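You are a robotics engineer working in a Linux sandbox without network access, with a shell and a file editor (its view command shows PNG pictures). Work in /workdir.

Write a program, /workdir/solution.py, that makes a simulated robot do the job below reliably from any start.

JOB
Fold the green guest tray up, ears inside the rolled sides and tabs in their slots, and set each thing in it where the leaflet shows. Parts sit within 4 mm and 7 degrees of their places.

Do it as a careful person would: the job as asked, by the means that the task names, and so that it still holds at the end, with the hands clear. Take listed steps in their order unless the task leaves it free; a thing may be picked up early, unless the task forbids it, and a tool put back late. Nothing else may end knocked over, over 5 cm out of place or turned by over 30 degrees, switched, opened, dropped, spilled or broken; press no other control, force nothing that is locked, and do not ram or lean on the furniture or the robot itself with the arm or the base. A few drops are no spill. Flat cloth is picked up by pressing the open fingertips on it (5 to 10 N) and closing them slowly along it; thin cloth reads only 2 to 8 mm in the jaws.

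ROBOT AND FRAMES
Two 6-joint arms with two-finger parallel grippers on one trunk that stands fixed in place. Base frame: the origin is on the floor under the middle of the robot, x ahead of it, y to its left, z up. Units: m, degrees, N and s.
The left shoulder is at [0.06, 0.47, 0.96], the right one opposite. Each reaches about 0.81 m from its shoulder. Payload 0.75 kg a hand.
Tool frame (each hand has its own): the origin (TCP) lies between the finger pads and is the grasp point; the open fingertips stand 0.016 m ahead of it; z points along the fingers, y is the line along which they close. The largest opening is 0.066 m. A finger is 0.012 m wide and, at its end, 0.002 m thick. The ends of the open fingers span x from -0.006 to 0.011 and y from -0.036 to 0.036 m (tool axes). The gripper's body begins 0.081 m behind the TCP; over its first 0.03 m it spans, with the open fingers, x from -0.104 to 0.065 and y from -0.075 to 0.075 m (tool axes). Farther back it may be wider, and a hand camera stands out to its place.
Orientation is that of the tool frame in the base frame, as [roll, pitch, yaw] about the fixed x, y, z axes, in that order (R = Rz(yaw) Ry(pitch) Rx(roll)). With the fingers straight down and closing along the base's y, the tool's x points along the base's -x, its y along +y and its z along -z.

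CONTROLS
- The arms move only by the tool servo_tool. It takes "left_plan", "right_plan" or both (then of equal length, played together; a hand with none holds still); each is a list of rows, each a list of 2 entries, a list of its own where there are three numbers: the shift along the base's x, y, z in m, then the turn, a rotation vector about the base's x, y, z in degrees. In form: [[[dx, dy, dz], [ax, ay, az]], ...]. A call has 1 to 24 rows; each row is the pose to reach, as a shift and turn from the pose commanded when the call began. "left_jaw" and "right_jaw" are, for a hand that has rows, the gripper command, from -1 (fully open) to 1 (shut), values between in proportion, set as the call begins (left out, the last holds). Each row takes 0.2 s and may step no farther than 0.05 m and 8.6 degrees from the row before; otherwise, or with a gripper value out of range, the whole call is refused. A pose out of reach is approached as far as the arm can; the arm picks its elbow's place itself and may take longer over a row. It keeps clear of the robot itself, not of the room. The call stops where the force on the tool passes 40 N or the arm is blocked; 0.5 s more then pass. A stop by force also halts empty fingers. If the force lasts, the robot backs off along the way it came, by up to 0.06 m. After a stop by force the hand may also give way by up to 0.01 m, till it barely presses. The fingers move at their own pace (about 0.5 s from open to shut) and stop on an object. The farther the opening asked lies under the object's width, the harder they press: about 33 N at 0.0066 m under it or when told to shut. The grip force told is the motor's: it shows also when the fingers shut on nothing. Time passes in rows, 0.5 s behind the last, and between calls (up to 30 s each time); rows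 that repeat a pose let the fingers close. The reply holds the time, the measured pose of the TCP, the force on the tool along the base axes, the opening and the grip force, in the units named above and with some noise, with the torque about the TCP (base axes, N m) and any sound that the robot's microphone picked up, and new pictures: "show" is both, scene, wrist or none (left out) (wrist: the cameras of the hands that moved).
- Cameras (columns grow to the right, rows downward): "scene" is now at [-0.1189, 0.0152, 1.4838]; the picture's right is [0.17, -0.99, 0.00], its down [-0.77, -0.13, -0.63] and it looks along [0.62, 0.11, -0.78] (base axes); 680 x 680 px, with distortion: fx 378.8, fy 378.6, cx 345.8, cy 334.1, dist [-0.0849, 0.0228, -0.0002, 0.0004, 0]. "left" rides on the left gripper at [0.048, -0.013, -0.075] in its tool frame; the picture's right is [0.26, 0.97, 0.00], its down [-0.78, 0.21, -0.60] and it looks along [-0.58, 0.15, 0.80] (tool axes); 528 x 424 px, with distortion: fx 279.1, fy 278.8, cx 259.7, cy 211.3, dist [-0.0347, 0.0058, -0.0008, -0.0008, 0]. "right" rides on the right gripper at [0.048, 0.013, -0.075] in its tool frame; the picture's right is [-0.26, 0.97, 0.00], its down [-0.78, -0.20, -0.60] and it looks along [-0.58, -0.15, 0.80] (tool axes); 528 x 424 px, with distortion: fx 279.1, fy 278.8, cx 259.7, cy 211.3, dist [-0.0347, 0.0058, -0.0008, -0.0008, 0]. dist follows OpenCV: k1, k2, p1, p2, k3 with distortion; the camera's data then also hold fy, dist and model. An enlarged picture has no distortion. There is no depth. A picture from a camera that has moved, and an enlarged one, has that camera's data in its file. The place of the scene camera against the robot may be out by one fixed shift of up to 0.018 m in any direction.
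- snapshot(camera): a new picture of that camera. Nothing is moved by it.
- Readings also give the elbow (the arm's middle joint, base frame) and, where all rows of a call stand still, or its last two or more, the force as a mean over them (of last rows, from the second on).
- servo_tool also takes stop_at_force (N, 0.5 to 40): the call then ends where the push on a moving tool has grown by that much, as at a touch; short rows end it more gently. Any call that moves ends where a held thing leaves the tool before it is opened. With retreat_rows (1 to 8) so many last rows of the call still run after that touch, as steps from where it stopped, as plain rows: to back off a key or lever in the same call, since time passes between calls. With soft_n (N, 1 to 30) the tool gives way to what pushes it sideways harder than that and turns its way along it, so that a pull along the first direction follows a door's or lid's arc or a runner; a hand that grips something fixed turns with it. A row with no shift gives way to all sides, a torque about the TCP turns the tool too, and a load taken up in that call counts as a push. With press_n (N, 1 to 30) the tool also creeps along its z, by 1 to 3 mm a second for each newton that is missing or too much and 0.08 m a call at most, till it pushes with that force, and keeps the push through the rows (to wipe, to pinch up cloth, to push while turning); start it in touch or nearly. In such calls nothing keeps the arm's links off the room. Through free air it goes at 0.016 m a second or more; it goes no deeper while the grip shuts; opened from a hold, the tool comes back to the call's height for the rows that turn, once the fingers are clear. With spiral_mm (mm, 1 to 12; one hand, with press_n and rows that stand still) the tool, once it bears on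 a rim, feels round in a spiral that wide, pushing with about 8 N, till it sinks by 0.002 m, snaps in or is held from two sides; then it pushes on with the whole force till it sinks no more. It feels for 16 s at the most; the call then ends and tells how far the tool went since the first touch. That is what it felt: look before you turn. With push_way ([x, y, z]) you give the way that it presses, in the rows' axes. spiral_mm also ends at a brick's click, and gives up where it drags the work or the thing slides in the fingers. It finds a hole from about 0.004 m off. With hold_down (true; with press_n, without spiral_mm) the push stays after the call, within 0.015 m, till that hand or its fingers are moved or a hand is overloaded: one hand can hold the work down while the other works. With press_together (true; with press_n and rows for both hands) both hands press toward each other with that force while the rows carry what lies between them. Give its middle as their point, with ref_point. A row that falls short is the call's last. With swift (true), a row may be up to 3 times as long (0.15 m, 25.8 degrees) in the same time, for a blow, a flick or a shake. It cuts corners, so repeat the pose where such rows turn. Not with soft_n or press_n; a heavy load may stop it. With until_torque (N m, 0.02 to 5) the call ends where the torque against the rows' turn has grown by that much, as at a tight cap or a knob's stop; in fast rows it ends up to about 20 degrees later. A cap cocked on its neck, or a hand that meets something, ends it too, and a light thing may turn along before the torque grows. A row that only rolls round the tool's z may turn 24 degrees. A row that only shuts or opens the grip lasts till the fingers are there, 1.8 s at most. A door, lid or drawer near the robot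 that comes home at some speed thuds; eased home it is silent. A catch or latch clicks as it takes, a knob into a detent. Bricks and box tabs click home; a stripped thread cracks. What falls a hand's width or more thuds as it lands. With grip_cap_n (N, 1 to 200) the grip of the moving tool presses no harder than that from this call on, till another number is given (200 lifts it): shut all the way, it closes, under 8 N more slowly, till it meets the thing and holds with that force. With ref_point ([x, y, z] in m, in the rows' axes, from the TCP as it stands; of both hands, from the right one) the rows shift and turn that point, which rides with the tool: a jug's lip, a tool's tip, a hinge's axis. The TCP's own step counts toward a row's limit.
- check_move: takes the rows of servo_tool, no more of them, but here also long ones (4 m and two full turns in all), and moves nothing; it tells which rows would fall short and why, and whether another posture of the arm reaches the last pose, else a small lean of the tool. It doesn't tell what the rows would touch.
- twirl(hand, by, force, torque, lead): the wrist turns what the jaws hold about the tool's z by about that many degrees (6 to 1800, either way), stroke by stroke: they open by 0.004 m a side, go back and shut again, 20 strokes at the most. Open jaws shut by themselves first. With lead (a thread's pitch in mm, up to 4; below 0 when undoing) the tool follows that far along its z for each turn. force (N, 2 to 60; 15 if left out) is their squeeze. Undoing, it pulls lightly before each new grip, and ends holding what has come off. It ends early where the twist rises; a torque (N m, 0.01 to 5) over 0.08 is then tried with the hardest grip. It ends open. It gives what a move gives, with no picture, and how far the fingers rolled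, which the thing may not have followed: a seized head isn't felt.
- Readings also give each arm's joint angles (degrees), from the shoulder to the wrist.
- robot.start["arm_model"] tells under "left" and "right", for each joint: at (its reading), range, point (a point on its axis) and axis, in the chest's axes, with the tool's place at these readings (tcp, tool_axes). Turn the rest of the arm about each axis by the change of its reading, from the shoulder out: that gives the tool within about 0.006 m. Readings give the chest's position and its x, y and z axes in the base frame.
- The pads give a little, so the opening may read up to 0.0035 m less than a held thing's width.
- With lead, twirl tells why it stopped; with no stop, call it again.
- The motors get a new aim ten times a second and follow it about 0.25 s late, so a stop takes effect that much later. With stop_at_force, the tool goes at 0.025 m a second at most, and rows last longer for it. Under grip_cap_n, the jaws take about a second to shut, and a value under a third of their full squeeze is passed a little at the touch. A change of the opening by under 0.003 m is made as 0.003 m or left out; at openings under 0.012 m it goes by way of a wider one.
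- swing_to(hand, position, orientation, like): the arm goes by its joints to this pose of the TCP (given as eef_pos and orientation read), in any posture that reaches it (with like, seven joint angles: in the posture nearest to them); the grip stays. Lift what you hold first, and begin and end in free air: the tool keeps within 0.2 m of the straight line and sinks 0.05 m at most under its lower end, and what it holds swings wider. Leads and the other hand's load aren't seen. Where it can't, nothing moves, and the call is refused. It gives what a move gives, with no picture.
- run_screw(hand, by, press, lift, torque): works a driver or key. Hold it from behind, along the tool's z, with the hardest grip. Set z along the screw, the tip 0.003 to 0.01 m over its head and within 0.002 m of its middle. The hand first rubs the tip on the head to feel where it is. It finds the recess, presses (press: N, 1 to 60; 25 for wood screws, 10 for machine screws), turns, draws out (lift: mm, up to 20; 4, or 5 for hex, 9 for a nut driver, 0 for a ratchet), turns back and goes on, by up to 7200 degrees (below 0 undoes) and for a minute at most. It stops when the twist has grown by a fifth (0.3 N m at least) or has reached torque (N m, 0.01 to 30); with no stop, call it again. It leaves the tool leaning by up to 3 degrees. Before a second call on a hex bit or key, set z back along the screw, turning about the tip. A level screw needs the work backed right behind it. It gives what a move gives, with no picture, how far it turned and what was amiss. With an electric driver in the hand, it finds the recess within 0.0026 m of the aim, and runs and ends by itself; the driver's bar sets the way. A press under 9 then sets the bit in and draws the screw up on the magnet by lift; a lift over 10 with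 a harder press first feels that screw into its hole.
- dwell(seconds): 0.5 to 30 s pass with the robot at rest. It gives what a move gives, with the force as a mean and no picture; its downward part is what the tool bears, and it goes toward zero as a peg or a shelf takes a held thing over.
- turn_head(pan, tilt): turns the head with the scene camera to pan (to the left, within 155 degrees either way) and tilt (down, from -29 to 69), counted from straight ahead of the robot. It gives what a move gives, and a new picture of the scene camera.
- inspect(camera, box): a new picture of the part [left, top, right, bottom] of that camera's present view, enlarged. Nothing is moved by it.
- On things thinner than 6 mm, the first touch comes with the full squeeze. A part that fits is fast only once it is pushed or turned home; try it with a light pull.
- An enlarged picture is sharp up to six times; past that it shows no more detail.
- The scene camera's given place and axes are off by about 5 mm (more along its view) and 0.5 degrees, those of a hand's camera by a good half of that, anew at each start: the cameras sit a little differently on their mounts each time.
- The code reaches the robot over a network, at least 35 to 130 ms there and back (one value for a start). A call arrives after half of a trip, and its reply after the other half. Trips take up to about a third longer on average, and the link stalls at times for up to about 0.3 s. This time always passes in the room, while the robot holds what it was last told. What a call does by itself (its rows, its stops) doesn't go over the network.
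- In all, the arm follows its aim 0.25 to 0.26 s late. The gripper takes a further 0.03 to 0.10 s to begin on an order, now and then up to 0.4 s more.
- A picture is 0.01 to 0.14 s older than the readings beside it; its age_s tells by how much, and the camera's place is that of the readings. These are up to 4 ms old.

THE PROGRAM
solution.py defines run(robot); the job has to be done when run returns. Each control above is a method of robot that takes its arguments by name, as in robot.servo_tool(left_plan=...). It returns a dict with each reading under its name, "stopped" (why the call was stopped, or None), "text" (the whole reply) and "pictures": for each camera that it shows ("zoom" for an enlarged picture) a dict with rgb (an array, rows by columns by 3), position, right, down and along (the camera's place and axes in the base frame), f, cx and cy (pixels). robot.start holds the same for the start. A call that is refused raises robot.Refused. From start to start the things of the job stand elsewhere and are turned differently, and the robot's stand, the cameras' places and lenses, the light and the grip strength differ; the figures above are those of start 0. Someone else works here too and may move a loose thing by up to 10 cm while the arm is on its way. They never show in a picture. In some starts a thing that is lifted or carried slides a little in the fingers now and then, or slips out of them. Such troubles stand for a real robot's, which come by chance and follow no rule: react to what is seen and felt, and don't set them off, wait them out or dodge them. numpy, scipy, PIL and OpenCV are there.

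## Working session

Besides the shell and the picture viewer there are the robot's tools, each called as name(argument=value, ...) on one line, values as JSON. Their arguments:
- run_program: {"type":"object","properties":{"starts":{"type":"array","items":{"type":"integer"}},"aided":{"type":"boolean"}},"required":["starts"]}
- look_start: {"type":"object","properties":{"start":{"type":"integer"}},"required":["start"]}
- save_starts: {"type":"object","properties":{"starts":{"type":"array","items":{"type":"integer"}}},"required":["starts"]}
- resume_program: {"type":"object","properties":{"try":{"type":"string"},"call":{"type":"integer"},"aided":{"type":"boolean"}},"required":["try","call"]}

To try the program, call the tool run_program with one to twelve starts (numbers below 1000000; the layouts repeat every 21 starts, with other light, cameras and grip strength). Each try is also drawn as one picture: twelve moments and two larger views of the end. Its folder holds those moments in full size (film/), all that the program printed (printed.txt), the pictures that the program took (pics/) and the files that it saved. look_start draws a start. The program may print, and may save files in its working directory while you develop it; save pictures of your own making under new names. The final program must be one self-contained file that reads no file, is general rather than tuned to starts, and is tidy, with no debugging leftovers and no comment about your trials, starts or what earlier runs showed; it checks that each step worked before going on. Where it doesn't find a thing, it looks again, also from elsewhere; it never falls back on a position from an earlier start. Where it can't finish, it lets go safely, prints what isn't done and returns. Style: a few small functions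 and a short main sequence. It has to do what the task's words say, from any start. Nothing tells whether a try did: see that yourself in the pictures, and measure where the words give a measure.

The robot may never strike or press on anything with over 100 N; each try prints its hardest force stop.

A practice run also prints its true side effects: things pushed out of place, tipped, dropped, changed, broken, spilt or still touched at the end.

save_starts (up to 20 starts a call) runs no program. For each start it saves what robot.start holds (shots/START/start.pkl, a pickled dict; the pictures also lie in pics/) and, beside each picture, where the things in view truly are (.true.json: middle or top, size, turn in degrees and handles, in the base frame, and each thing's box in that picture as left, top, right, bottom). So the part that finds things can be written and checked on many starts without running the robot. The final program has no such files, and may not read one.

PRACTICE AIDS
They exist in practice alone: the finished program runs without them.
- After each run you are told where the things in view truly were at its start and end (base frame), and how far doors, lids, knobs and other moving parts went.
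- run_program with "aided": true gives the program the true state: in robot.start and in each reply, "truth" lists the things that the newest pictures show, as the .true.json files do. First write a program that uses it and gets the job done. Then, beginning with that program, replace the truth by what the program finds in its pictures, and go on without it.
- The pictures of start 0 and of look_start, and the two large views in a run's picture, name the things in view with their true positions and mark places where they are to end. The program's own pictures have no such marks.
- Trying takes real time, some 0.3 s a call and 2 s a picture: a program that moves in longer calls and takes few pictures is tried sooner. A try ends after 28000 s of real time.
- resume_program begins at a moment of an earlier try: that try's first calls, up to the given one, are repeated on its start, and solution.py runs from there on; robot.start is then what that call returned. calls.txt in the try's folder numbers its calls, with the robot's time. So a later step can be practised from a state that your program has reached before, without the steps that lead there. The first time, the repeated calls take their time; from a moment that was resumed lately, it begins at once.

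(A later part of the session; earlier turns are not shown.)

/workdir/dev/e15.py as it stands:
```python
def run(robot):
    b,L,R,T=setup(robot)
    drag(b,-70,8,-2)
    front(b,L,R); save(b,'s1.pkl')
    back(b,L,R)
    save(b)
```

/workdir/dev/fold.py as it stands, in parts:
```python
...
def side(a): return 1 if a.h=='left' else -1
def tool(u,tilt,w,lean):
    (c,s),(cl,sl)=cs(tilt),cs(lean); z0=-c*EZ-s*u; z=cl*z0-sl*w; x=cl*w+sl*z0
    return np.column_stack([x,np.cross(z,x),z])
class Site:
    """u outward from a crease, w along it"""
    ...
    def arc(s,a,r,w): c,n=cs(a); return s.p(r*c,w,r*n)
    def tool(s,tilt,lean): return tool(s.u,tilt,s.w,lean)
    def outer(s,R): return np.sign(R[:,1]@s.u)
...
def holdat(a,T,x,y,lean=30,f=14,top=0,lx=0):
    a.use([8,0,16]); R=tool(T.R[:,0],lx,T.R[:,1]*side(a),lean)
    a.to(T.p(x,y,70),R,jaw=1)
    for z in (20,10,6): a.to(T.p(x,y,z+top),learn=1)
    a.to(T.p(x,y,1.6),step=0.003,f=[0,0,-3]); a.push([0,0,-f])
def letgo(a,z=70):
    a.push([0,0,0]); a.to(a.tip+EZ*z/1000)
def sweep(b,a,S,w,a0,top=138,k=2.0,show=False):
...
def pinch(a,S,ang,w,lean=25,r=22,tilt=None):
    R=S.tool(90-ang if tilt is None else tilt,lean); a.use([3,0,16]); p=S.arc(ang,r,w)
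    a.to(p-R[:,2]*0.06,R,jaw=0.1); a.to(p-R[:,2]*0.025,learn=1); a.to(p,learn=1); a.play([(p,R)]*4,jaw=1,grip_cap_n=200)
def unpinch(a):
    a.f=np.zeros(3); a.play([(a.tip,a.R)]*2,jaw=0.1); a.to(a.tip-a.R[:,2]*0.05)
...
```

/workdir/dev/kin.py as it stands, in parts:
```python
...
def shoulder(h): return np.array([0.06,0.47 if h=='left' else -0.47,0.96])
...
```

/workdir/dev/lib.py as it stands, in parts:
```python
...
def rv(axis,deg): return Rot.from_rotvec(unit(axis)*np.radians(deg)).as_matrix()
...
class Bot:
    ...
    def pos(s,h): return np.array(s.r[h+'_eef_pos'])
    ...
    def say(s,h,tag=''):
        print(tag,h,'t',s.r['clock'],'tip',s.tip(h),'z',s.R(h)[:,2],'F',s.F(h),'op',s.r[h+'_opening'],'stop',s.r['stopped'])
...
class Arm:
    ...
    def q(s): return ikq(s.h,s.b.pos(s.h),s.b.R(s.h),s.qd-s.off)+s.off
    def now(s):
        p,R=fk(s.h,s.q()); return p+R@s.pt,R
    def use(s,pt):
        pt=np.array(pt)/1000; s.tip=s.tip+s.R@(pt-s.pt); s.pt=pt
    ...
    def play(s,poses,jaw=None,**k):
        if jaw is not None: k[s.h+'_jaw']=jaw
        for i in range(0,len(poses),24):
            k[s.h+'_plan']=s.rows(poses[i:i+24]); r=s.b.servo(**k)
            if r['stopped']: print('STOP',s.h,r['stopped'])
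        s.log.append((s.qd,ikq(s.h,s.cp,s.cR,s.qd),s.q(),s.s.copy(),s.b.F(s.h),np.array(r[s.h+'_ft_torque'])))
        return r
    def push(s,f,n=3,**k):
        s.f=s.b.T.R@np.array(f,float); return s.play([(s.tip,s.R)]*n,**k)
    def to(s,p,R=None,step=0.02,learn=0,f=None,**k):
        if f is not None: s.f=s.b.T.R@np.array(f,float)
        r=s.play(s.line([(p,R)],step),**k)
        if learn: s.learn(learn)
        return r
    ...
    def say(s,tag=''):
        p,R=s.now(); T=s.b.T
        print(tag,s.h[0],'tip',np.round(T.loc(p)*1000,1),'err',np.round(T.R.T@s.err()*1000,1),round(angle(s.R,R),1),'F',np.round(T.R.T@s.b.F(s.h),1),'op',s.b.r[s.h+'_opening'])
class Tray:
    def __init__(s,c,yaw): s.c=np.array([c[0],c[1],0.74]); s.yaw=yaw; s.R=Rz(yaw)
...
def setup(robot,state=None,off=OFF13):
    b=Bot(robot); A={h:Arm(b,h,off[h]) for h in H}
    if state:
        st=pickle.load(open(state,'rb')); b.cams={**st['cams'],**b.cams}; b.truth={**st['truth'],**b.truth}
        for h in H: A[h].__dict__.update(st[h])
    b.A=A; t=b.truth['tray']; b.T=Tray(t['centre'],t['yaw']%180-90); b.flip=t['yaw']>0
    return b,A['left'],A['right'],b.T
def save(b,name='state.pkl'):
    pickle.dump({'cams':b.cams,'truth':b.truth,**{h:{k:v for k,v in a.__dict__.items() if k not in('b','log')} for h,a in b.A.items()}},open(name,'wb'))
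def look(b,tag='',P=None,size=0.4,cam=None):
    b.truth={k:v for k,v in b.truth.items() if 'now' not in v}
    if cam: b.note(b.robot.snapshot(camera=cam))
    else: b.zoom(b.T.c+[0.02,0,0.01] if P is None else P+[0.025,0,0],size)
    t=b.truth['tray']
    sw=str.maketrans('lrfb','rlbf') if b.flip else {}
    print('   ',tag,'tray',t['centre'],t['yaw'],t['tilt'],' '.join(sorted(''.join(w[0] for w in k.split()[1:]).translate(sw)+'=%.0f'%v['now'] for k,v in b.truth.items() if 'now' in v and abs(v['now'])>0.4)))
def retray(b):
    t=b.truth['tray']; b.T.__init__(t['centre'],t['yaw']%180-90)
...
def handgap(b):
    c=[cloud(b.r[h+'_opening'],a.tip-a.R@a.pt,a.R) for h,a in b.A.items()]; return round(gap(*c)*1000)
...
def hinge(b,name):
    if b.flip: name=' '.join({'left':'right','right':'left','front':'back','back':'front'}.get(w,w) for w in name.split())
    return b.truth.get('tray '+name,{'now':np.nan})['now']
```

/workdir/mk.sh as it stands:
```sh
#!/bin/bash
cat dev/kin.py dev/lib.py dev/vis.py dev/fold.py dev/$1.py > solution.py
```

```bash
cd /workdir; cat dev/vis.py; cat dev/fold.py; cat dev/e15.py; cat hm.sh pre.py
```

```text
from scipy.optimize import least_squares
from scipy.ndimage import map_coordinates, gaussian_filter1d
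TABLE=0.74; CARD=0.0016
def rmat(v): return Rot.from_rotvec(v).as_matrix()
def outline(step=0.004):
    """points on the flat blank's edges and their outward normals"""
    segs=[[(0.0975,0),(0.0975,0.103)],[(0.0957,0.104),(0.0937,0.129)],[(0.0937,0.129),(0.0805,0.154)],[(0.0805,0.154),(0.0615,0.154)],
          [(0.053,0.156),(0.0503,0.1915)],[(0.0503,0.1915),(0.041,0.1915)],[(0.018,0.1915),(0,0.1915)],
          [(0.0175,0.0985),(0.0175,0.102)],[(0.0175,0.102),(0.041,0.102)],[(0.041,0.102),(0.041,0.0985)],[(0.041,0.0985),(0.0175,0.0985)]]
    P=[];N=[];I=[]
    for i,(a,b) in enumerate(segs):
        a,b=np.array(a),np.array(b); L=np.linalg.norm(b-a); d=(b-a)/L; n=max(1,int(L/step))
        for t in (np.arange(n)+0.5)/n:
            for sx in (1,-1):
                for sy in (1,-1):
                    p=a+(b-a)*t; P.append([p[0]*sx,p[1]*sy,CARD]); N.append([d[1]*sx,-d[0]*sy,0]); I.append(i)
    return np.array(P),np.array(N),np.array(I)
def moved(pic,x,about):
    R=rmat(x[3:6]); o=dict(pic); o['position']=about+R@(pic['position']-about)+x[:3]
    for k in ('right','down','along'): o[k]=R@pic[k]
    return o
def edges(pic,P,N,reach):
    im=pic['rgb'].astype(np.float32); g=im[...,1]-im[...,0]; v=im.mean(2)
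    uv=proj(pic,P); t=proj(pic,P+np.cross(N,[0,0,1])*1e-3)-uv; n=np.c_[t[:,1],-t[:,0]]; n/=np.linalg.norm(n,axis=1)[:,None]
    n*=np.sign(((proj(pic,P+N*1e-3)-uv)*n).sum(1))[:,None]
    s=np.arange(-reach-4,reach+4.1,0.5); X=uv[:,None]+s[None,:,None]*n[:,None]
    G=sum(map_coordinates(g,[X[...,1]+k*n[:,None,0],X[...,0]-k*n[:,None,1]],order=1,cval=np.nan) for k in (-1,0,1))/3
    V=map_coordinates(v,[X[...,1],X[...,0]],order=1,cval=np.nan)
    D=-gaussian_filter1d(np.nan_to_num(G),2,axis=1,order=1)
    ok=np.zeros_like(D,bool); ok[:,8:-8]=(G[:,2:-14]>15)&(G[:,13:-3]<0.4*G[:,2:-14])&(V[:,16:]>0.85*V[:,:-16])
    D2=np.where(ok,D,0)/(1+(s/reach)**2); j=D2.argmax(1).clip(1,len(s)-2); i=np.arange(len(P))
    a,b,c=D[i,j-1],D[i,j],D[i,j+1]; good=(D2[i,j]>1)&(b>=a)&(b>=c)&((P-pic['position'])@pic['along']>0.02)
    off=s[j]+0.25*(a-c)/np.minimum(a-2*b+c,-1e-6)
    return uv+off[:,None]*n,n,good
def fit_cam(pic,P,N,about,reaches=(30,20,10,5,3),x0=None,prior=(0.01,0.08)):
    x=np.zeros(6) if x0 is None else x0.copy(); w=np.repeat(1/np.array(prior),3)
    for reach in reaches:
        E,n,good=edges(moved(pic,x,about),P,N,reach)
        if good.sum()<10: return x,0,9,None
        f=lambda x:np.r_[((proj(moved(pic,x,about),P[good])-E[good])*n[good]).sum(1)/(reach/6),x*w]
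        sol=least_squares(f,x,loss='cauchy',x_scale=1/w); x=sol.x
    r=sol.fun[:-6]*reach/6
    return x,int((np.abs(r)<1).sum()),np.median(np.abs(r)),(good,r,sol.jac)
EZ=np.array([0,0,1.])
def cs(a): return np.cos(np.radians(a)),np.sin(np.radians(a))
def side(a): return 1 if a.h=='left' else -1
def tool(u,tilt,w,lean):
    (c,s),(cl,sl)=cs(tilt),cs(lean); z0=-c*EZ-s*u; z=cl*z0-sl*w; x=cl*w+sl*z0
    return np.column_stack([x,np.cross(z,x),z])
class Site:
    """u outward from a crease, w along it"""
    def __init__(s,T,u,w,d): s.u,s.w=T.R@np.array([*u,0.]),T.R@np.array([*w,0.]); s.o=T.c+s.u*d/1000+EZ*0.0008
    def p(s,u,w,z): return s.o+(s.u*u+s.w*w+EZ*z)/1000
    def arc(s,a,r,w): c,n=cs(a); return s.p(r*c,w,r*n)
    def tool(s,tilt,lean): return tool(s.u,tilt,s.w,lean)
    def outer(s,R): return np.sign(R[:,1]@s.u)
    def normal(s,a): c,n=cs(a); return -n*s.u+c*EZ
def spring(a,k): return k*(a-max(0,0.57*(a-12.5)))
def holdat(a,T,x,y,lean=30,f=14,top=0,lx=0):
    a.use([8,0,16]); R=tool(T.R[:,0],lx,T.R[:,1]*side(a),lean)
    a.to(T.p(x,y,70),R,jaw=1)
    for z in (20,10,6): a.to(T.p(x,y,z+top),learn=1)
    a.to(T.p(x,y,1.6),step=0.003,f=[0,0,-3]); a.push([0,0,-f])
def letgo(a,z=70):
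    a.push([0,0,0]); a.to(a.tip+EZ*z/1000)
def sweep(b,a,S,w,a0,top=138,k=2.0,show=False):
    o=S.outer(a.R)
    for g in [x for x in (10,20,30,40,50,60,75,90,105,120,130) if x>a0]+[top]:
        r=np.interp(g,[45,75],[41.5,32]); a.use([3,o*33,np.interp(g,[50,75],[4,16])])
        a.f=S.normal(g+np.interp(g,[30,60],[30,0]))*(spring(g,k)/r+np.interp(g,[30,60],[1,0]))
        a.to(S.arc(g,r,w),step=0.005)
        if show and g in show: a.say(g); look(b,cam=a.h)
    a.f=np.zeros(3)
    a.play(a.line([(S.arc(g,32,w),None) for g in (120,100,80,60,50)]+[(S.p(35,w,60),None)],0.01))
def front(b,B,A):
    T=b.T; sg=side(B); B.to(T.p(-80,100*sg,80))
    holdat(A,T,25,-15*sg,35)
    S=Site(T,(-1,0),(0,sg),56); R=S.tool(20,25); B.use([3,S.outer(R)*33,4])
    B.to(S.p(62,30,40),R,jaw=-1); B.to(S.p(55,30,0),learn=1); B.to(S.p(44,30,0),learn=1)
    sweep(b,B,S,30,0,show=(138,)); letgo(A); look(b,'front',cam=B.h); retray(b)
def pinch(a,S,ang,w,lean=25,r=22,tilt=None):
    R=S.tool(90-ang if tilt is None else tilt,lean); a.use([3,0,16]); p=S.arc(ang,r,w)
    a.to(p-R[:,2]*0.06,R,jaw=0.1); a.to(p-R[:,2]*0.025,learn=1); a.to(p,learn=1); a.play([(p,R)]*4,jaw=1,grip_cap_n=200)
def unpinch(a):
    a.f=np.zeros(3); a.play([(a.tip,a.R)]*2,jaw=0.1); a.to(a.tip-a.R[:,2]*0.05)
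def back(b,B,A,rock=15):
    T=b.T; sg=side(B); B.to(T.p(60,120*sg,110)); ang=hinge(b,'front wall')
    F=Site(T,(-1,0),(0,-sg),56); pinch(A,F,ang,30); look(b,'pinched',cam=B.h)
    A.to(F.arc(ang-rock,22,30),F.tool(90-ang+rock,25),f=[0,0,-1.5],step=0.002); A.say('rock'); 
    S=Site(T,(1,0),(0,sg),56); R=S.tool(25,30); B.use([3,S.outer(R)*33,16])
    B.to(S.p(62,35,50),R,jaw=-1); B.to(S.p(50,35,9),learn=1); look(b,'rocked',cam=B.h); print('gap',handgap(b))
    B.to(S.p(22,35,8),learn=1); B.say(); look(b,'under',cam=B.h)
    unpinch(A); look(b,'rests',cam=B.h)
    holdat(A,T,-15,-15*sg,35,top=10); B.say(); look(b,'pressed',cam=B.h); print('gap',handgap(b))
    sweep(b,B,S,35,30,show=(50,90,138)); letgo(A); look(b,'back',cam=B.h); retray(b)
def run(robot):
    b,L,R,T=setup(robot)
    drag(b,-70,8,-2)
    front(b,L,R); save(b,'s1.pkl')
    back(b,L,R)
    save(b)
#!/bin/bash
# hm.sh run pattern [cols] [size]
python3 - "$@" <<'P'
import sys,glob,cv2,numpy as np
d=glob.glob(f'/workdir/runs/{sys.argv[1]}*')[0]; pat=sys.argv[2]
fs=sorted(f for p in pat.split(',') for f in glob.glob(f'{d}/pics/*{p}*.png') if '/000_' not in f)
c=int(sys.argv[3]) if len(sys.argv)>3 else 3; S=int(sys.argv[4]) if len(sys.argv)>4 else 420
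if len(sys.argv)>5: fs=eval('fs['+sys.argv[5]+']')
ims=[cv2.imread(f) for f in fs]; Hh=max(int(i.shape[0]*S/i.shape[1]) for i in ims); out=[]
for f,im in zip(fs,ims):
    im=cv2.resize(im,(S,int(im.shape[0]*S/im.shape[1])),interpolation=cv2.INTER_AREA); o=np.zeros((Hh,S,3),np.uint8); o[:im.shape[0]]=im
    cv2.putText(o,f.split('/')[-1][:-4],(4,14),0,0.45,(0,255,255),1); out.append(o)
while len(out)%c: out.append(np.zeros((Hh,S,3),np.uint8))
cv2.imwrite('/workdir/pics/m.png',np.vstack([np.hstack(out[i:i+c]) for i in range(0,len(out),c)])); print(len(fs))
P
import sys
for f in ('kin','lib','vis'): exec(open(f'/workdir/dev/{f}.py').read())
np.set_printoptions(precision=2, suppress=True, linewidth=170)
```

View /workdir/start0/pics/000_scene.png

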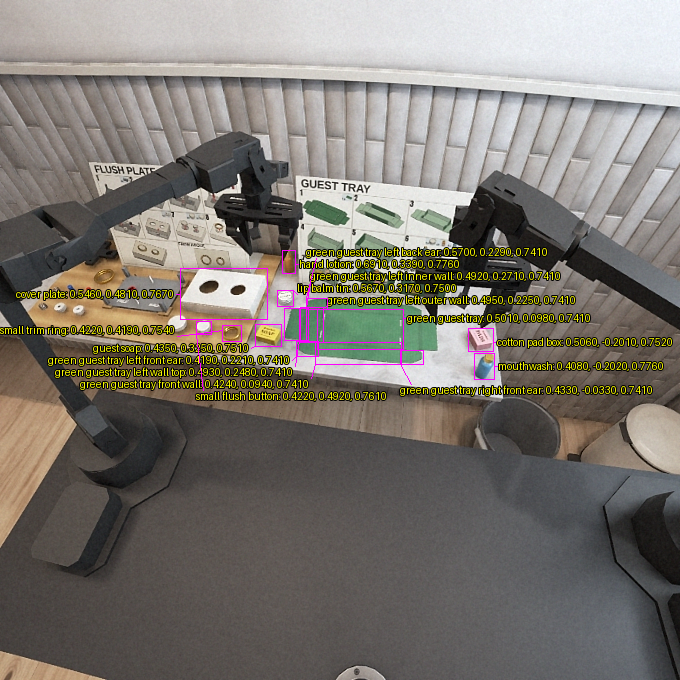

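View /workdir/runs/003_start0/pics/003_zoom.png

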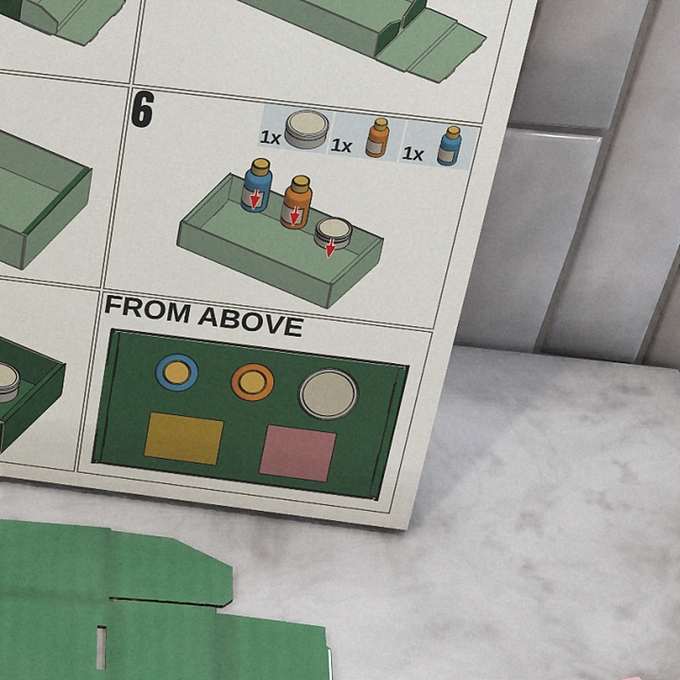

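```bash
cd /workdir; ls runs | tail -30; cat runs/024_start13/printed.txt; tail -60 runs/024_start13/calls.txt | cut -c1-150 | head -70; ls runs/024_start13 runs/024_start13/pics; cat shots/13/pics/000_scene.true.json | head -c 5000
```

```text
002_start1
003_start0
004_start0
005_start0
006_start13
007_start13
008_start13
009_start13
010_start13
011_start13
012_start13
013_start13
014_start13
015_start13
016_start13
017_start13
018_start13
019_start13
020_start13
021_start13
022_start13
023_start13
024_start13
    dragged tray [0.375, 0.032, 0.741] 92.0 0 fw=0 lbe=0 lfe=0 rfe=1
138 l tip [-30.5  33.   23.4] err [1.7 3.  1.2] 0.4 F [-9.1  7.8  9.2] op 0.0659
     tray [0.375, 0.031, 0.741] 92.0 0 fw=146 lbe=0 lfe=-16 rbe=0 rfe=-16
    front tray [0.375, 0.031, 0.741] 92.0 0 fw=77 lfe=-6 rbe=0 rfe=-6
    pinched tray [0.373, 0.031, 0.741] 92.0 0 fw=77 lbe=0 lfe=-6 rfe=-6
rock r tip [-66.2 -30.8  20. ] err [ 0.1 -0.8 -0.2] 1.1 F [0.5 0.4 3.6] op 0.001
    rocked tray [0.373, 0.026, 0.744] 90.0 3 fw=65 lbe=0 lfe=-6 rfe=-6
gap 125
 l tip [85.9 41.5  8.1] err [ 7.9  6.5 -0.7] 0.9 F [13.7 -6.8 -4.9] op 0.0659
    under tray [0.372, 0.027, 0.748] 91.0 7 fw=69 lbe=0 lfe=-6 rfe=-6
    rests tray [0.362, 0.021, 0.748] 90.0 7 fw=69 lbe=0 lfe=-6 rfe=-6
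STOP right stopped in row 3 (right hand): the force on the tool passed its limit at 40 N (the readings are from after the stop); the commanded pose is now the measured one
 l tip [77.8 36.   8.7] err [-0.2  1.  -0.1] 0.2 F [-1.8  0.3  0.2] op 0.0659
    pressed tray [0.357, 0.02, 0.741] 92.0 0 bw=9 fw=69 lfe=-6 low=1 rfe=-6 row=1
gap 41
50 l tip [63.2 24.9 24.3] err [-18.4 -10.1  -7. ] 2.4 F [ 9.6 -7.1 -4. ] op 0.0659
     tray [0.345, 0.016, 0.741] 92.0 0 bw=8 fw=69 lfe=-6 low=1 rfe=-6 row=1
90 l tip [30.2 23.  24.1] err [-25.8 -12.   -8.7] 3.2 F [ 9.6 -6.8 -4.3] op 0.0659
     tray [0.345, 0.016, 0.741] 92.0 0 bw=8 fw=69 lfe=-6 low=1 rfe=-6 row=1
138 l tip [ 6.1 30.8  8. ] err [-26.1  -4.2 -14.3] 3.9 F [ 6.5 -4.6 -2.9] op 0.0659
     tray [0.345, 0.016, 0.741] 92.0 0 bw=8 fw=69 lfe=-6 low=1 rfe=-6 row=1
    back tray [0.345, 0.016, 0.741] 92.0 0 bw=8 fw=69 lfe=-6 low=1 row=1
15 20.8 s servo_tool
16 22.0 s servo_tool
17 24.0 s servo_tool
18 25.3 s servo_tool
19 26.1 s servo_tool
20 27.1 s servo_tool
21 28.1 s servo_tool
22 29.1 s servo_tool
23 30.2 s servo_tool
24 31.2 s servo_tool
25 32.2 s servo_tool
26 33.2 s servo_tool
27 34.3 s servo_tool
28 35.3 s servo_tool
29 36.3 s servo_tool
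30 37.3 s servo_tool
31 38.2 s servo_tool
32 38.3 s snapshot
33 41.5 s servo_tool
34 42.8 s servo_tool
35 44.2 s servo_tool
36 44.3 s snapshot
37 46.9 s servo_tool
38 48.8 s servo_tool
39 49.8 s servo_tool
40 50.8 s servo_tool
41 52.2 s servo_tool
42 52.4 s snapshot
43 53.8 s servo_tool
44 56.4 s servo_tool
45 57.6 s servo_tool
46 57.8 s snapshot
47 58.8 s servo_tool
48 58.9 s snapshot
49 60.1 s servo_tool
50 61.3 s servo_tool
51 61.4 s snapshot
52 63.4 s servo_tool
53 64.6 s servo_tool
54 65.4 s servo_tool
55 66.2 s servo_tool
56 67.9 s servo_tool
57 69.5 s servo_tool
58 69.6 s snapshot
59 70.9 s servo_tool
60 71.9 s servo_tool
61 72.0 s snapshot
62 73.0 s servo_tool
63 74.1 s servo_tool
64 75.1 s servo_tool
65 75.2 s snapshot
66 76.2 s servo_tool
67 77.3 s servo_tool
68 78.3 s servo_tool
69 79.1 s servo_tool
70 79.2 s snapshot
71 82.5 s servo_tool
72 83.7 s servo_tool
73 85.2 s servo_tool
74 85.3 s snapshot
runs/024_start13:
calls.txt
film
film.png
pics
printed.txt
s1.pkl
solution.py
state.pkl

runs/024_start13/pics:
000_left.json
000_left.png
000_right.json
000_right.png
000_scene.json
000_scene.png
011_zoom.json
011_zoom.png
039_left.json
039_left.png
044_left.json
044_left.png
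051_left.json
051_left.png
056_left.json
056_left.png
059_left.json
059_left.png
062_left.json
062_left.png
070_left.json
070_left.png
074_left.json
074_left.png
079_left.json
079_left.png
084_left.json
084_left.png
089_left.json
089_left.png
{"time_s": 0.0, "things": [{"name": "green guest tray", "centre": [0.446, 0.026, 0.741], "size": [0.211, 0.112, 0.002], "yaw": 92.0, "tilt": 0, "foot_top_z": [0.74, 0.742], "box": [327, 377, 401, 414]}, {"name": "mouthwash", "centre": [0.43, -0.191, 0.776], "size": [0.031, 0.031, 0.072], "yaw": -98.0, "tilt": 0, "foot_top_z": [0.74, 0.812], "box": [433, 390, 449, 412]}, {"name": "hand lotion", "centre": [0.634, 0.318, 0.776], "size": [0.031, 0.031, 0.072], "yaw": -48.0, "tilt": 0, "foot_top_z": [0.74, 0.812], "box": [284, 336, 291, 345]}, {"name": "guest soap", "centre": [0.378, 0.306, 0.751], "size": [0.054, 0.038, 0.022], "yaw": -73.0, "tilt": 0, "foot_top_z": [0.74, 0.762], "box": [257, 393, 277, 409]}, {"name": "cotton pad box", "centre": [0.346, -0.195, 0.752], "size": [0.05, 0.042, 0.024], "yaw": -174.0, "tilt": 0, "foot_top_z": [0.74, 0.764], "box": [433, 420, 454, 442]}, {"name": "lip balm tin", "centre": [0.456, 0.304, 0.75], "size": [0.043, 0.043, 0.02], "yaw": -111.0, "tilt": 0, "foot_top_z": [0.74, 0.76], "box": [268, 373, 283, 387]}, {"name": "green guest tray left back ear", "centre": [0.374, -0.104, 0.741], "handles": [[0.379, -0.124, 0.741]], "moves": "turns", "axis": [-1.0, -0.03, 0.0], "pivot": [0.372, -0.08, 0.741], "now": 0.0, "shut_open": [90.0, 0.0], "box": [400, 415, 419, 427]}, {"name": "green guest tray right back ear", "centre": [0.366, 0.151, 0.741], "handles": [[0.37, 0.171, 0.741]], "moves": "turns", "axis": [1.0, 0.03, 0.0], "pivot": [0.365, 0.127, 0.741], "now": 0.0, "shut_open": [90.0, 0.0], "box": [308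, 407, 328, 420]}, {"name": "green guest tray left outer wall", "centre": [0.45, -0.101, 0.741], "moves": "turns", "axis": [-1.0, -0.03, 0.0], "pivot": [0.449, -0.08, 0.741], "now": 0.0, "shut_open": [90.0, 0.0], "box": [400, 382, 416, 416]}, {"name": "green guest tray right inner wall", "centre": [0.44, 0.199, 0.741], "handles": [[0.44, 0.212, 0.741]], "moves": "turns", "axis": [1.0, 0.03, 0.0], "pivot": [0.441, 0.178, 0.741], "now": -0.0, "shut_open": [90.0, 0.0], "box": [298, 376, 317, 405]}, {"name": "green guest tray left wall top", "centre": [0.451, -0.124, 0.741], "moves": "turns", "axis": [-1.0, -0.03, 0.0], "pivot": [0.451, -0.122, 0.741], "now": -0.0, "shut_open": [90.0, 0.0], "box": [414, 384, 418, 415]}, {"name": "green guest tray right wall top", "centre": [0.441, 0.176, 0.741], "moves": "turns", "axis": [1.0, 0.03, 0.0], "pivot": [0.441, 0.174, 0.741], "now": -0.0, "shut_open": [90.0, 0.0], "box": [311, 377, 319, 406]}, {"name": "green guest tray back wall", "centre": [0.369, 0.023, 0.741], "moves": "turns", "axis": [-0.03, 1.0, 0.0], "pivot": [0.39, 0.024, 0.741], "now": -0.0, "shut_open": [90.0, 0.0], "box": [326, 408, 401, 427]}, {"name": "green guest tray left inner wall", "centre": [0.451, -0.147, 0.741], "handles": [[0.452, -0.16, 0.741]], "moves": "turns", "axis": [-1.0, -0.03, 0.0], "pivot": [0.451, -0.127, 0.741], "now": -0.0, "shut_open": [90.0, 0.0], "box": [415, 385, 432, 416]}, {"name": "green guest tray right outer wall", "centre": [0.442, 0.153, 0.741], "moves": "turns", "axis": [1.0, 0.03, 0.0], "pivot": [0.443, 0.132, 0.741], "now": 0.0, "shut_open": [90.0, 0.0], "box": [313, 376, 332, 408]}, {"name": "green guest tray right front ear", "centre": [0.517, 0.156, 0.741], "handles": [[0.513, 0.175, 0.741]], "moves": "turns", "axis": [1.0, 0.03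, 0.0], "pivot": [0.52, 0.132, 0.741], "now": 0.0, "shut_open": [90.0, 0.0], "box": [317, 367, 335, 377]}]}
```

```bash
cd /workdir; python3 - <<'P'
s=open('dev/lib.py').read()
s=s.replace("""            if r['stopped']: print('STOP',s.h,r['stopped'])
""","""            if r['stopped']: print('STOP',s.h,r['stopped'][:90]); s.sync(); break
""")
s=s.replace("""    def push(s,f,n=3,**k):""","""    def sync(s):
        s.cp,s.cR=s.b.pos(s.h),s.b.R(s.h); s.tip,s.R=s.now(); s.qd=s.qf=s.q(); s.f=s.f0=np.zeros(3)
    def push(s,f,n=3,**k):""")
s=s.replace("""'op',s.b.r[s.h+'_opening'])
class""","""'op',s.b.r[s.h+'_opening'],'bend',round(s.qd[4]),'D',round(np.linalg.norm(s.tip-0.216*s.R[:,2]-shoulder(s.h)),3))
class""")
open('dev/lib.py','w').write(s)
s=open('dev/fold.py').read()
s=s[:s.index('def back(')]
s=s.replace("lean=30,f=14,top=0","lean=30,f=10,top=0")
s+='''def swung(pose,c,axis,a,turn=None):
    p,R=pose; return c+rv(axis,a)@(p-c), rv(axis,a if turn is None else turn)@R
def precrease_back(b,B,A,top=55):
    T=b.T; sg=side(B); B.to(T.p(60,120*sg,110)); ang=hinge(b,'front wall')
    F=Site(T,(-1,0),(0,-sg),56); pinch(A,F,ang,40); look(b,'pinched',cam=B.h)
    holdat(B,T,76,50*sg,25,f=7,lx=20); B.say('held'); print('gap',handgap(b))
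    g=(A.tip,A.R); c=T.p(56,0,0.8); ax=T.R[:,1]
    path=lambda angs:[swung(g,c,ax,a,max(a-8,0)) for a in angs]
    A.play(path(np.arange(2,31,2))); A.say(30); look(b,'30',cam=B.h)
    A.play(path(np.arange(32,top+1,2))); A.say(top); B.say(); look(b,'top',cam=B.h); look(b); print('gap',handgap(b))
    A.play(path(np.arange(top,15,-3))); letgo(B,40)
    A.play(path(np.arange(15,-1,-3))); look(b,'down',cam=B.h); unpinch(A); look(b,'free',cam=B.h); retray(b)
def back(b,B,A):
    T=b.T; sg=side(B); a0=hinge(b,'back wall'); B.to(T.p(80,100*sg,80))
    holdat(A,T,-12,-25*sg,25); A.say('hold')
    S=Site(T,(1,0),(0,sg),56); R=S.tool(18,25); B.use([3,S.outer(R)*33,4])
    B.to(S.p(62,40,50),R,jaw=-1); B.to(S.arc(a0,41.5,40)+S.u*0.014,learn=1); B.to(S.arc(a0,41.5,40)+S.u*0.003,learn=1); B.say('at'); print('gap',handgap(b))
    sweep(b,B,S,40,a0+3,show=(50,90,138)); letgo(A); look(b,'back',cam=B.h); retray(b)
'''
open('dev/fold.py','w').write(s)
open('dev/e16.py','w').write('''def run(robot):
    b,L,R,T=setup(robot,'/workdir/runs/024_start13/s1.pkl')
    precrease_back(b,L,R); save(b,'s2.pkl')
    back(b,L,R)
    save(b)
''')
P
./mk.sh e16
```

```text
(no output)
```

resume_program(try="024_start13", call=36, aided=true)

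```text
start 13: the program ran to its end; ended at 106 s after 52 calls; force stops 0; side effects: none; picture: runs/025_start13/film.png
truly, at the start (base frame, m): green guest tray middle [0.446, 0.026, 0.741], turned 92.0 degrees; mouthwash middle [0.43, -0.191, 0.776], turned -98.0 degrees; hand lotion middle [0.634, 0.318, 0.776], turned -48.0 degrees; guest soap middle [0.378, 0.306, 0.751], turned -73.0 degrees; cotton pad box middle [0.346, -0.195, 0.752], turned -174.0 degrees; lip balm tin middle [0.456, 0.304, 0.75], turned -111.0 degrees; green guest tray left back ear middle [0.374, -0.104, 0.741], turned to 0.0 degrees (shut 90.0, open 0.0); green guest tray right back ear middle [0.366, 0.151, 0.741], turned to 0.0 degrees (shut 90.0, open 0.0); green guest tray left outer wall middle [0.45, -0.101, 0.741], turned to 0.0 degrees (shut 90.0, open 0.0); green guest tray right inner wall middle [0.44, 0.199, 0.741], turned to -0.0 degrees (shut 90.0, open 0.0); green guest tray left wall top middle [0.451, -0.124, 0.741], turned to -0.0 degrees (shut 90.0, open 0.0); green guest tray right wall top middle [0.441, 0.176, 0.741], turned to -0.0 degrees (shut 90.0, open 0.0); green guest tray back wall middle [0.369, 0.023, 0.741], turned to -0.0 degrees (shut 90.0, open 0.0); green guest tray left inner wall middle [0.451, -0.147, 0.741], turned to -0.0 degrees (shut 90.0, open 0.0); green guest tray right outer wall middle [0.442, 0.153, 0.741], turned to 0.0 degrees (shut 90.0, open 0.0); green guest tray right front ear middle [0.517, 0.156, 0.741], turned to 0.0 degrees (shut 90.0, open 0.0)
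truly, at the end (base frame, m): green guest tray middle [0.37, 0.032, 0.741], turned 94.0 degrees; mouthwash middle [0.43, -0.191, 0.776], turned -98.0 degrees; hand lotion middle [0.634, 0.318, 0.776], turned -48.0 degrees; guest soap middle [0.378, 0.306, 0.751], turned -73.0 degrees; cotton pad box middle [0.346, -0.195, 0.752], turned -174.0 degrees; lip balm tin middle [0.456, 0.304, 0.75], turned -111.0 degrees; green guest tray front wall middle [0.431, 0.036, 0.762], turned to 76.4 degrees (shut 90.0, open 0.0); green guest tray back wall middle [0.309, 0.029, 0.761], turned to 76.0 degrees (shut 90.0, open 0.0); green guest tray right front ear middle [0.423, 0.163, 0.76], turned to -1.0 degrees (shut 90.0, open 0.0); green guest tray left back ear middle [0.315, -0.098, 0.759], turned to -5.7 degrees (shut 90.0, open 0.0); green guest tray left outer wall middle [0.378, -0.094, 0.741], turned to 0.1 degrees (shut 90.0, open 0.0); green guest tray right outer wall middle [0.363, 0.159, 0.741], turned to 0.1 degrees (shut 90.0, open 0.0); green guest tray left front ear middle [0.439, -0.091, 0.76], turned to -1.0 degrees (shut 90.0, open 0.0); green guest tray left wall top middle [0.38, -0.118, 0.741], turned to -0.1 degrees (shut 90.0, open 0.0); green guest tray right wall top middle [0.361, 0.182, 0.741], turned to -0.1 degrees (shut 90.0, open 0.0); green guest tray right back ear middle [0.3, 0.155, 0.759], turned to -5.7 degrees (shut 90.0, open 0.0)
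truly, parts that move: green guest tray left back ear turns from 90 (shut) to 0 (open) degrees: 0 at the start, -16.2 to 0.6 on the way, -5.7 at the end; green guest tray right back ear turns from 90 (shut) to 0 (open) degrees: 0 at the start, -16.2 to 0.5 on the way, -5.7 at the end; green guest tray left outer wall turns from 90 (shut) to 0 (open) degrees: 0 at the start, 0 to 0.6 on the way, 0.1 at the end; green guest tray right inner wall turns from 90 (shut) to 0 (open) degrees: -0 at the start, -0 to -0 on the way, -0 at the end; green guest tray left wall top turns from 90 (shut) to 0 (open) degrees: -0 at the start, -0.1 to -0 on the way, -0.1 at the end; green guest tray right wall top turns from 90 (shut) to 0 (open) degrees: -0 at the start, -0.1 to -0 on the way, -0.1 at the end; green guest tray back wall turns from 90 (shut) to 0 (open) degrees: -0 at the start, -0 to 146.3 on the way, 76 at the end; green guest tray left inner wall turns from 90 (shut) to 0 (open) degrees: -0 at the start, -0.1 to -0 on the way, -0.1 at the end
    pinched tray [0.371, 0.033, 0.742] 92.0 0 fw=76 rfe=-6
held l tip [75.8 50.9  0.7] err [-0.2  0.9 -0.9] 2.3 F [ 4.  -4.1 15.8] op 0.0 bend 66 D 0.54
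gap 120
30 r tip [-38.  -39.   74.7] err [-3.4  1.  -3.1] 0.7 F [-8.8 -6.5  0.5] op 0.001 bend 50 D 0.489
    30 tray [0.379, 0.034, 0.768] 92.0 29 bw=29 fw=70 low=0 rfe=-6 row=0
55 r tip [  0.5 -40.4 104.3] err [-4.1 -0.4 -3.7] 1.2 F [-15.8 -11.5   2.5] op 0.001 bend 86 D 0.573
 l tip [75.9 51.   0.6] err [-0.1  1.  -1. ] 2.4 F [ 2.6 -3.6 14.6] op 0.0 bend 66 D 0.54
    top tray [0.394, 0.035, 0.786] 92.0 53 bw=53 fw=72 low=1 rfe=-6 row=1
     tray [0.394, 0.035, 0.786] 92.0 53 bw=53 fw=72 low=1 rfe=-6 row=1
gap 26
    down tray [0.374, 0.032, 0.742] 92.0 1 bw=18 fw=76 low=1 rfe=-6 row=1
    free tray [0.374, 0.032, 0.741] 92.0 0 bw=18 fw=76 low=1 rfe=-6 row=0
hold r tip [-13.7 -27.4  -0.5] err [-1.7 -2.4 -2.1] 1.9 F [ 0.5  2.2 13.5] op 0.0 bend 36 D 0.493
at l tip [101.6  42.1  12.9] err [ 3.1  2.1 -0.8] 0.6 F [11.8 -7.4 -3. ] op 0.0659 bend 62 D 0.557
gap 22
50 l tip [77.6 36.3 29.5] err [-4.  -3.7 -1.9] 1.0 F [12.5 -8.4 -4.3] op 0.0659 bend 61 D 0.543
     tray [0.374, 0.031, 0.741] 92.0 0 bw=52 fw=76 lfe=-6 low=1 rfe=-6 row=0
90 l tip [46.8 35.2 29.6] err [-9.2 -4.8 -3.2] 1.2 F [13.1 -7.1 -4.8] op 0.0659 bend 58 D 0.522
     tray [0.37, 0.032, 0.741] 94.0 0 bw=99 fw=76 lfe=-6 low=0 rfe=-6
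138 l tip [24.8 35.5 23.4] err [-7.4 -4.5  1.2] 1.3 F [ 9.1 -4.9  4.1] op 0.0659 bend 54 D 0.504
     tray [0.37, 0.032, 0.741] 94.0 0 bw=142 fw=76 lbe=-8 lfe=-6 rbe=-8 rfe=-6
    back tray [0.37, 0.032, 0.741] 94.0 0 bw=76 fw=76 lbe=-1 lfe=-6 rbe=-1 rfe=-6
```

```bash
cd /workdir; tail -3 runs/025_start13/calls.txt; ./hm.sh 025 left,zoom 4 380
```

```text
86 104.6 s servo_tool
87 106.0 s servo_tool
88 106.1 s snapshot
11
```

View /workdir/pics/m.png

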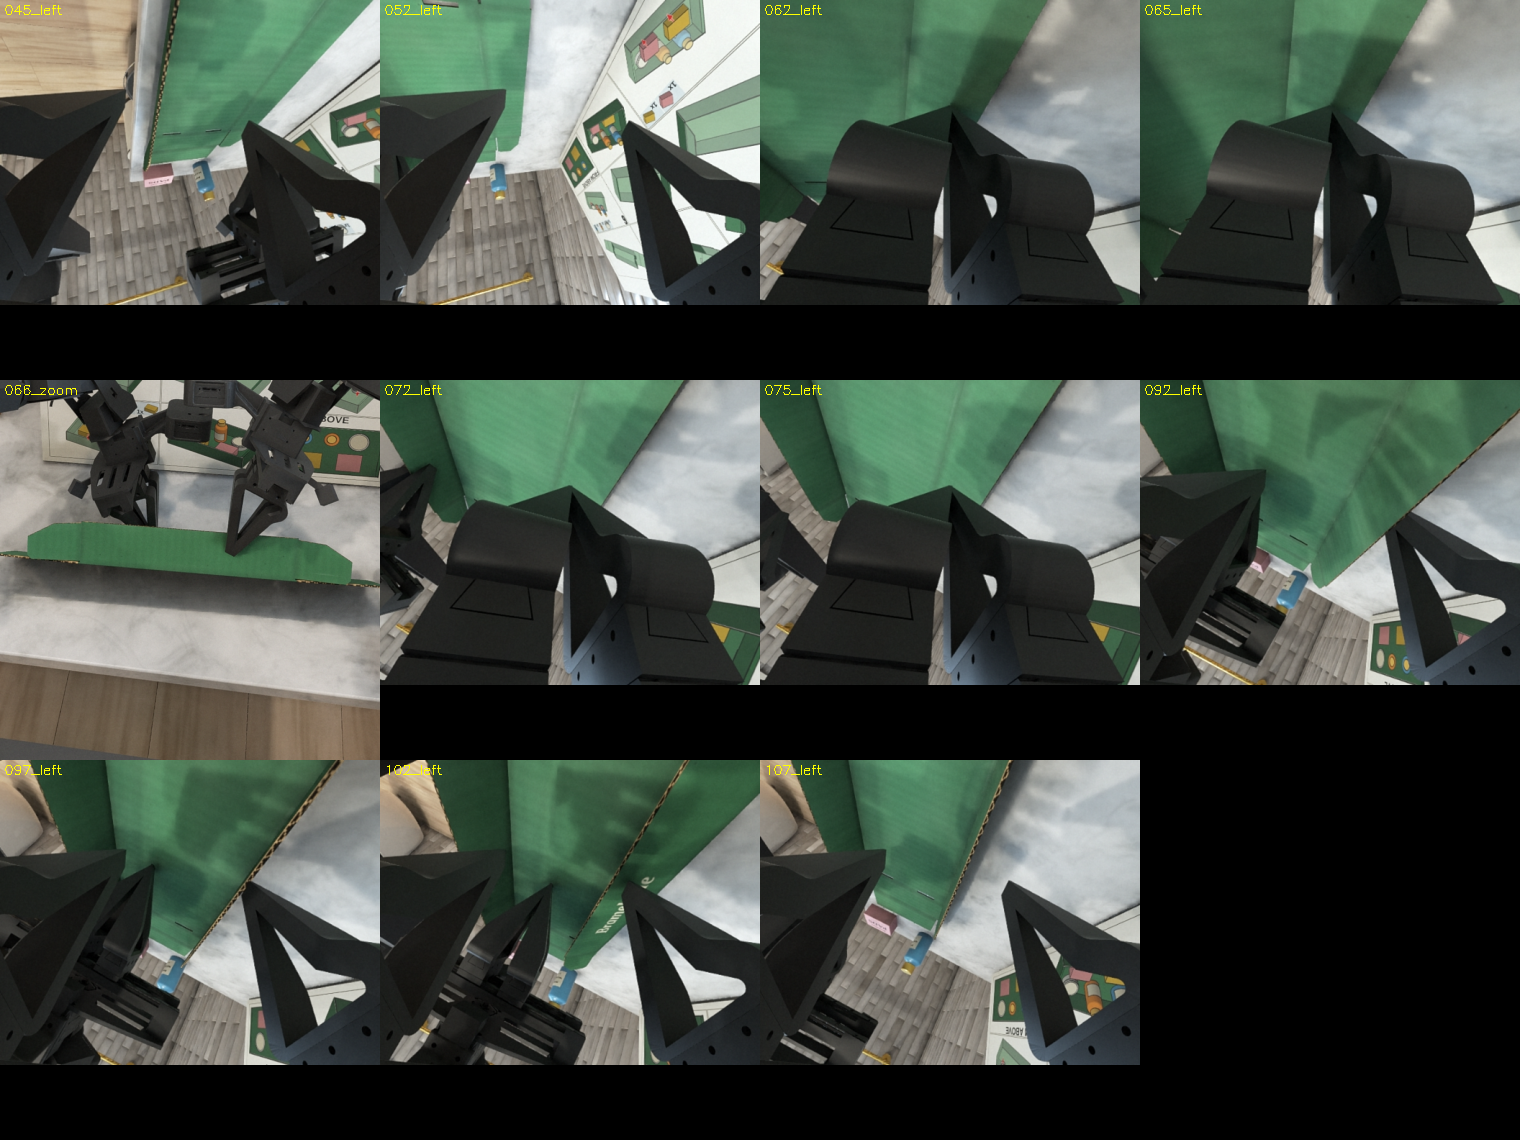

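View /workdir/runs/025_start13/film.png

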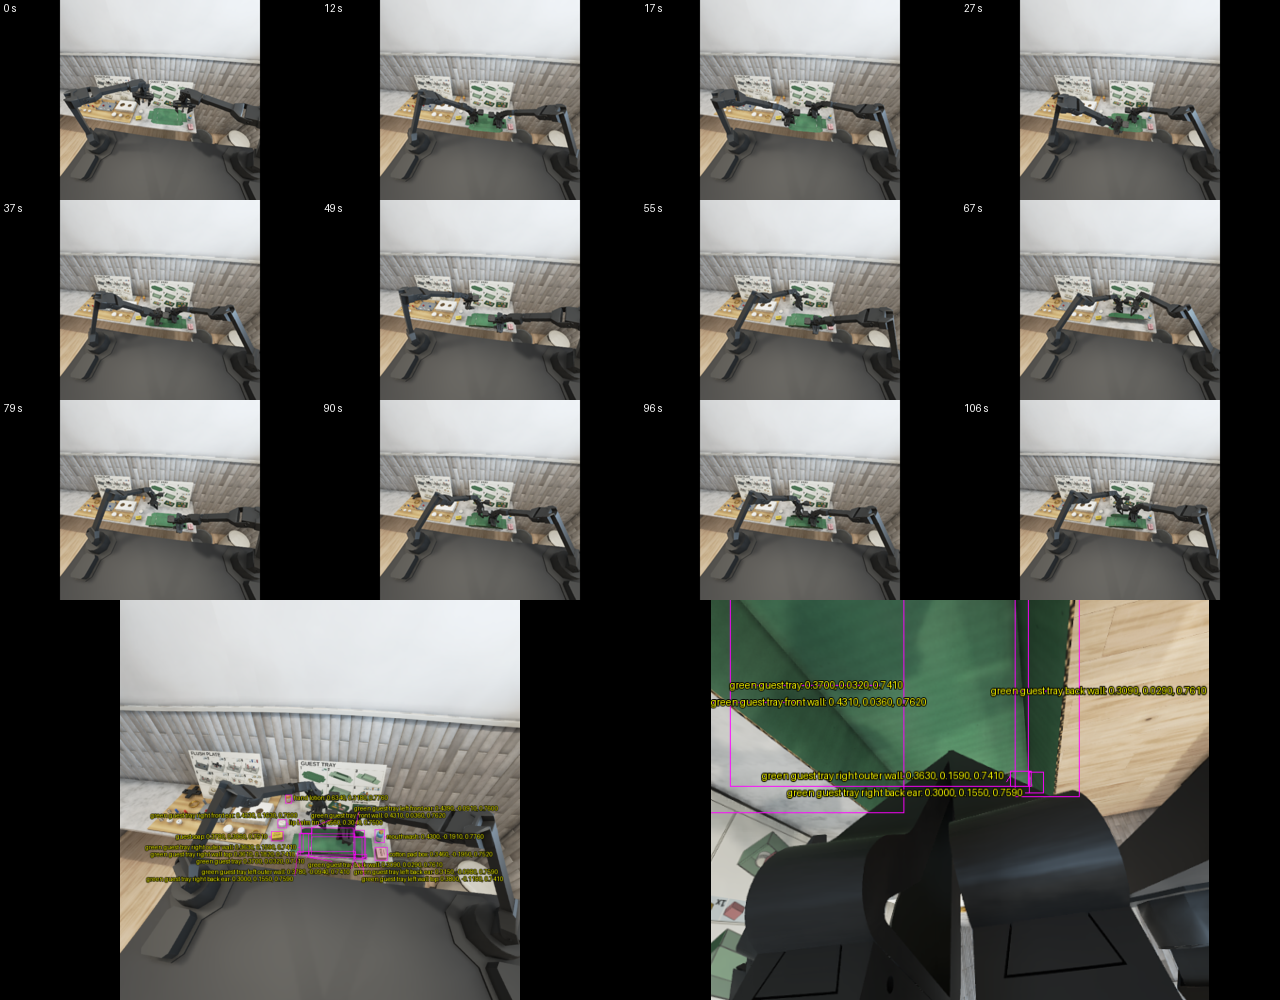

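```bash
cd /workdir; python3 - <<'P'
import json,glob
keys=set()
for i in range(20):
    T={}
    for f in glob.glob(f'shots/{i}/pics/*.true.json'):
        for t in json.load(open(f))['things']: T[t['name']]=t; keys|=set(t)
    print(i,T['green guest tray']['centre'][:2],T['green guest tray']['yaw'],{k.split()[-1][:5]:(v['centre'][0],v['centre'][1],v['yaw']) for k,v in T.items() if k in('mouthwash','hand lotion','guest soap','cotton pad box','lip balm tin')})
print(keys)
P
```

```text
0 [0.501, 0.098] -87.0 {'mouth': (0.408, -0.202, 123.0), 'lotio': (0.691, 0.339, 162.0), 'soap': (0.435, 0.325, -99.0), 'box': (0.506, -0.201, -158.0), 'tin': (0.567, 0.317, -67.0)}
1 [0.485, 0.152] -77.0 {'mouth': (0.588, -0.129, -104.0), 'lotio': (0.577, 0.352, -33.0), 'soap': (0.398, 0.375, 139.0), 'box': (0.467, -0.155, -108.0), 'tin': (0.487, 0.361, -159.0)}
2 [0.465, -0.042] -83.0 {'mouth': (0.572, -0.307, 107.0), 'lotio': (0.568, 0.231, -153.0), 'soap': (0.426, 0.232, 4.0), 'box': (0.477, -0.285, 148.0), 'tin': (0.505, 0.22, -16.0)}
3 [0.468, 0.07] -94.0 {'mouth': (0.406, -0.169, -83.0), 'lotio': (0.38, 0.304, -148.0), 'soap': (0.435, 0.32, -90.0), 'box': (0.636, -0.182, 111.0), 'tin': (0.547, 0.316, -134.0)}
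4 [0.442, 0.091] -104.0 {'mouth': (0.473, -0.148, -122.0), 'lotio': (0.62, 0.346, 85.0), 'soap': (0.356, 0.34, -107.0), 'box': (0.382, -0.145, -36.0), 'tin': (0.473, 0.372, -105.0)}
5 [0.437, -0.02] -96.0 {'mouth': (0.483, -0.284, -2.0), 'lotio': (0.592, 0.191, -15.0), 'soap': (0.354, 0.185, 102.0), 'box': (0.395, -0.269, -104.0), 'tin': (0.437, 0.229, -98.0)}
6 [0.401, -0.031] -100.0 {'mouth': (0.418, -0.287, 80.0), 'lotio': (0.544, 0.204, 80.0), 'soap': (0.332, 0.22, -89.0), 'box': (0.313, -0.269, 47.0), 'tin': (0.272, 0.233, 176.0)}
7 [0.452, -0.073] -106.0 {'mouth': (0.544, -0.305, -22.0), 'lotio': (0.639, 0.179, 81.0), 'soap': (0.445, 0.155, 37.0), 'box': (0.453, -0.351, 129.0), 'tin': (0.541, 0.172, -62.0)}
8 [0.411, -0.006] -105.0 {'mouth': (0.481, -0.293, -102.0), 'lotio': (0.625, 0.231, -54.0), 'soap': (0.387, 0.229, -102.0), 'box': (0.369, -0.282, 68.0), 'tin': (0.47, 0.21, -83.0)}
9 [0.44, 0.057] -100.0 {'mouth': (0.344, -0.151, -65.0), 'lotio': (0.402, 0.296, 113.0), 'soap': (0.619, 0.327, -55.0), 'box': (0.412, -0.194, 180.0), 'tin': (0.515, 0.322, -91.0)}
10 [0.485, 0.009] -66.0 {'mouth': (0.537, -0.22, 176.0), 'lotio': (0.71, 0.264, -88.0), 'soap': (0.623, 0.284, 167.0), 'box': (0.427, -0.216, 108.0), 'tin': (0.548, 0.26, -78.0)}
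11 [0.39, 0.067] -80.0 {'mouth': (0.413, -0.161, 72.0), 'lotio': (0.563, 0.372, -59.0), 'soap': (0.344, 0.371, 20.0), 'box': (0.311, -0.146, 128.0), 'tin': (0.476, 0.365, -70.0)}
12 [0.506, 0.007] -107.0 {'mouth': (0.478, -0.241, -27.0), 'lotio': (0.576, 0.253, 131.0), 'soap': (0.43, 0.268, 90.0), 'box': (0.398, -0.233, 81.0), 'tin': (0.508, 0.265, 153.0)}
13 [0.446, 0.026] 92.0 {'mouth': (0.43, -0.191, -98.0), 'lotio': (0.634, 0.318, -48.0), 'soap': (0.378, 0.306, -73.0), 'box': (0.346, -0.195, -174.0), 'tin': (0.456, 0.304, -111.0)}
14 [0.479, -0.08] -108.0 {'mouth': (0.558, -0.302, 148.0), 'lotio': (0.614, 0.209, -52.0), 'soap': (0.441, 0.215, 58.0), 'box': (0.414, -0.302, 88.0), 'tin': (0.53, 0.195, -156.0)}
15 [0.431, -0.068] -96.0 {'mouth': (0.639, -0.29, 143.0), 'lotio': (0.468, 0.239, 24.0), 'soap': (0.389, 0.218, -105.0), 'box': (0.362, -0.292, 79.0), 'tin': (0.608, 0.232, -20.0)}
16 [0.455, 0.051] -109.0 {'mouth': (0.572, -0.256, 169.0), 'lotio': (0.5, 0.283, 15.0), 'soap': (0.359, 0.245, -87.0), 'box': (0.399, -0.19, -119.0), 'tin': (0.565, 0.28, 87.0)}
17 [0.443, 0.068] -79.0 {'mouth': (0.552, -0.153, -178.0), 'lotio': (0.495, 0.374, -94.0), 'soap': (0.349, 0.332, -75.0), 'box': (0.364, -0.118, 36.0), 'tin': (0.629, 0.378, -101.0)}
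18 [0.481, -0.022] -91.0 {'mouth': (0.465, -0.301, -108.0), 'lotio': (0.375, 0.244, 14.0), 'soap': (0.552, 0.215, -70.0), 'box': (0.632, -0.303, 19.0), 'tin': (0.653, 0.235, 98.0)}
19 [0.448, -0.127] -87.0 {'mouth': (0.637, -0.348, -114.0), 'lotio': (0.636, 0.172, -46.0), 'soap': (0.356, 0.156, 94.0), 'box': (0.43, -0.36, 4.0), 'tin': (0.46, 0.163, 5.0)}
{'size', 'now', 'yaw', 'shut_open', 'handles', 'foot_top_z', 'moves', 'name', 'tilt', 'centre', 'axis', 'box', 'pivot'}
```

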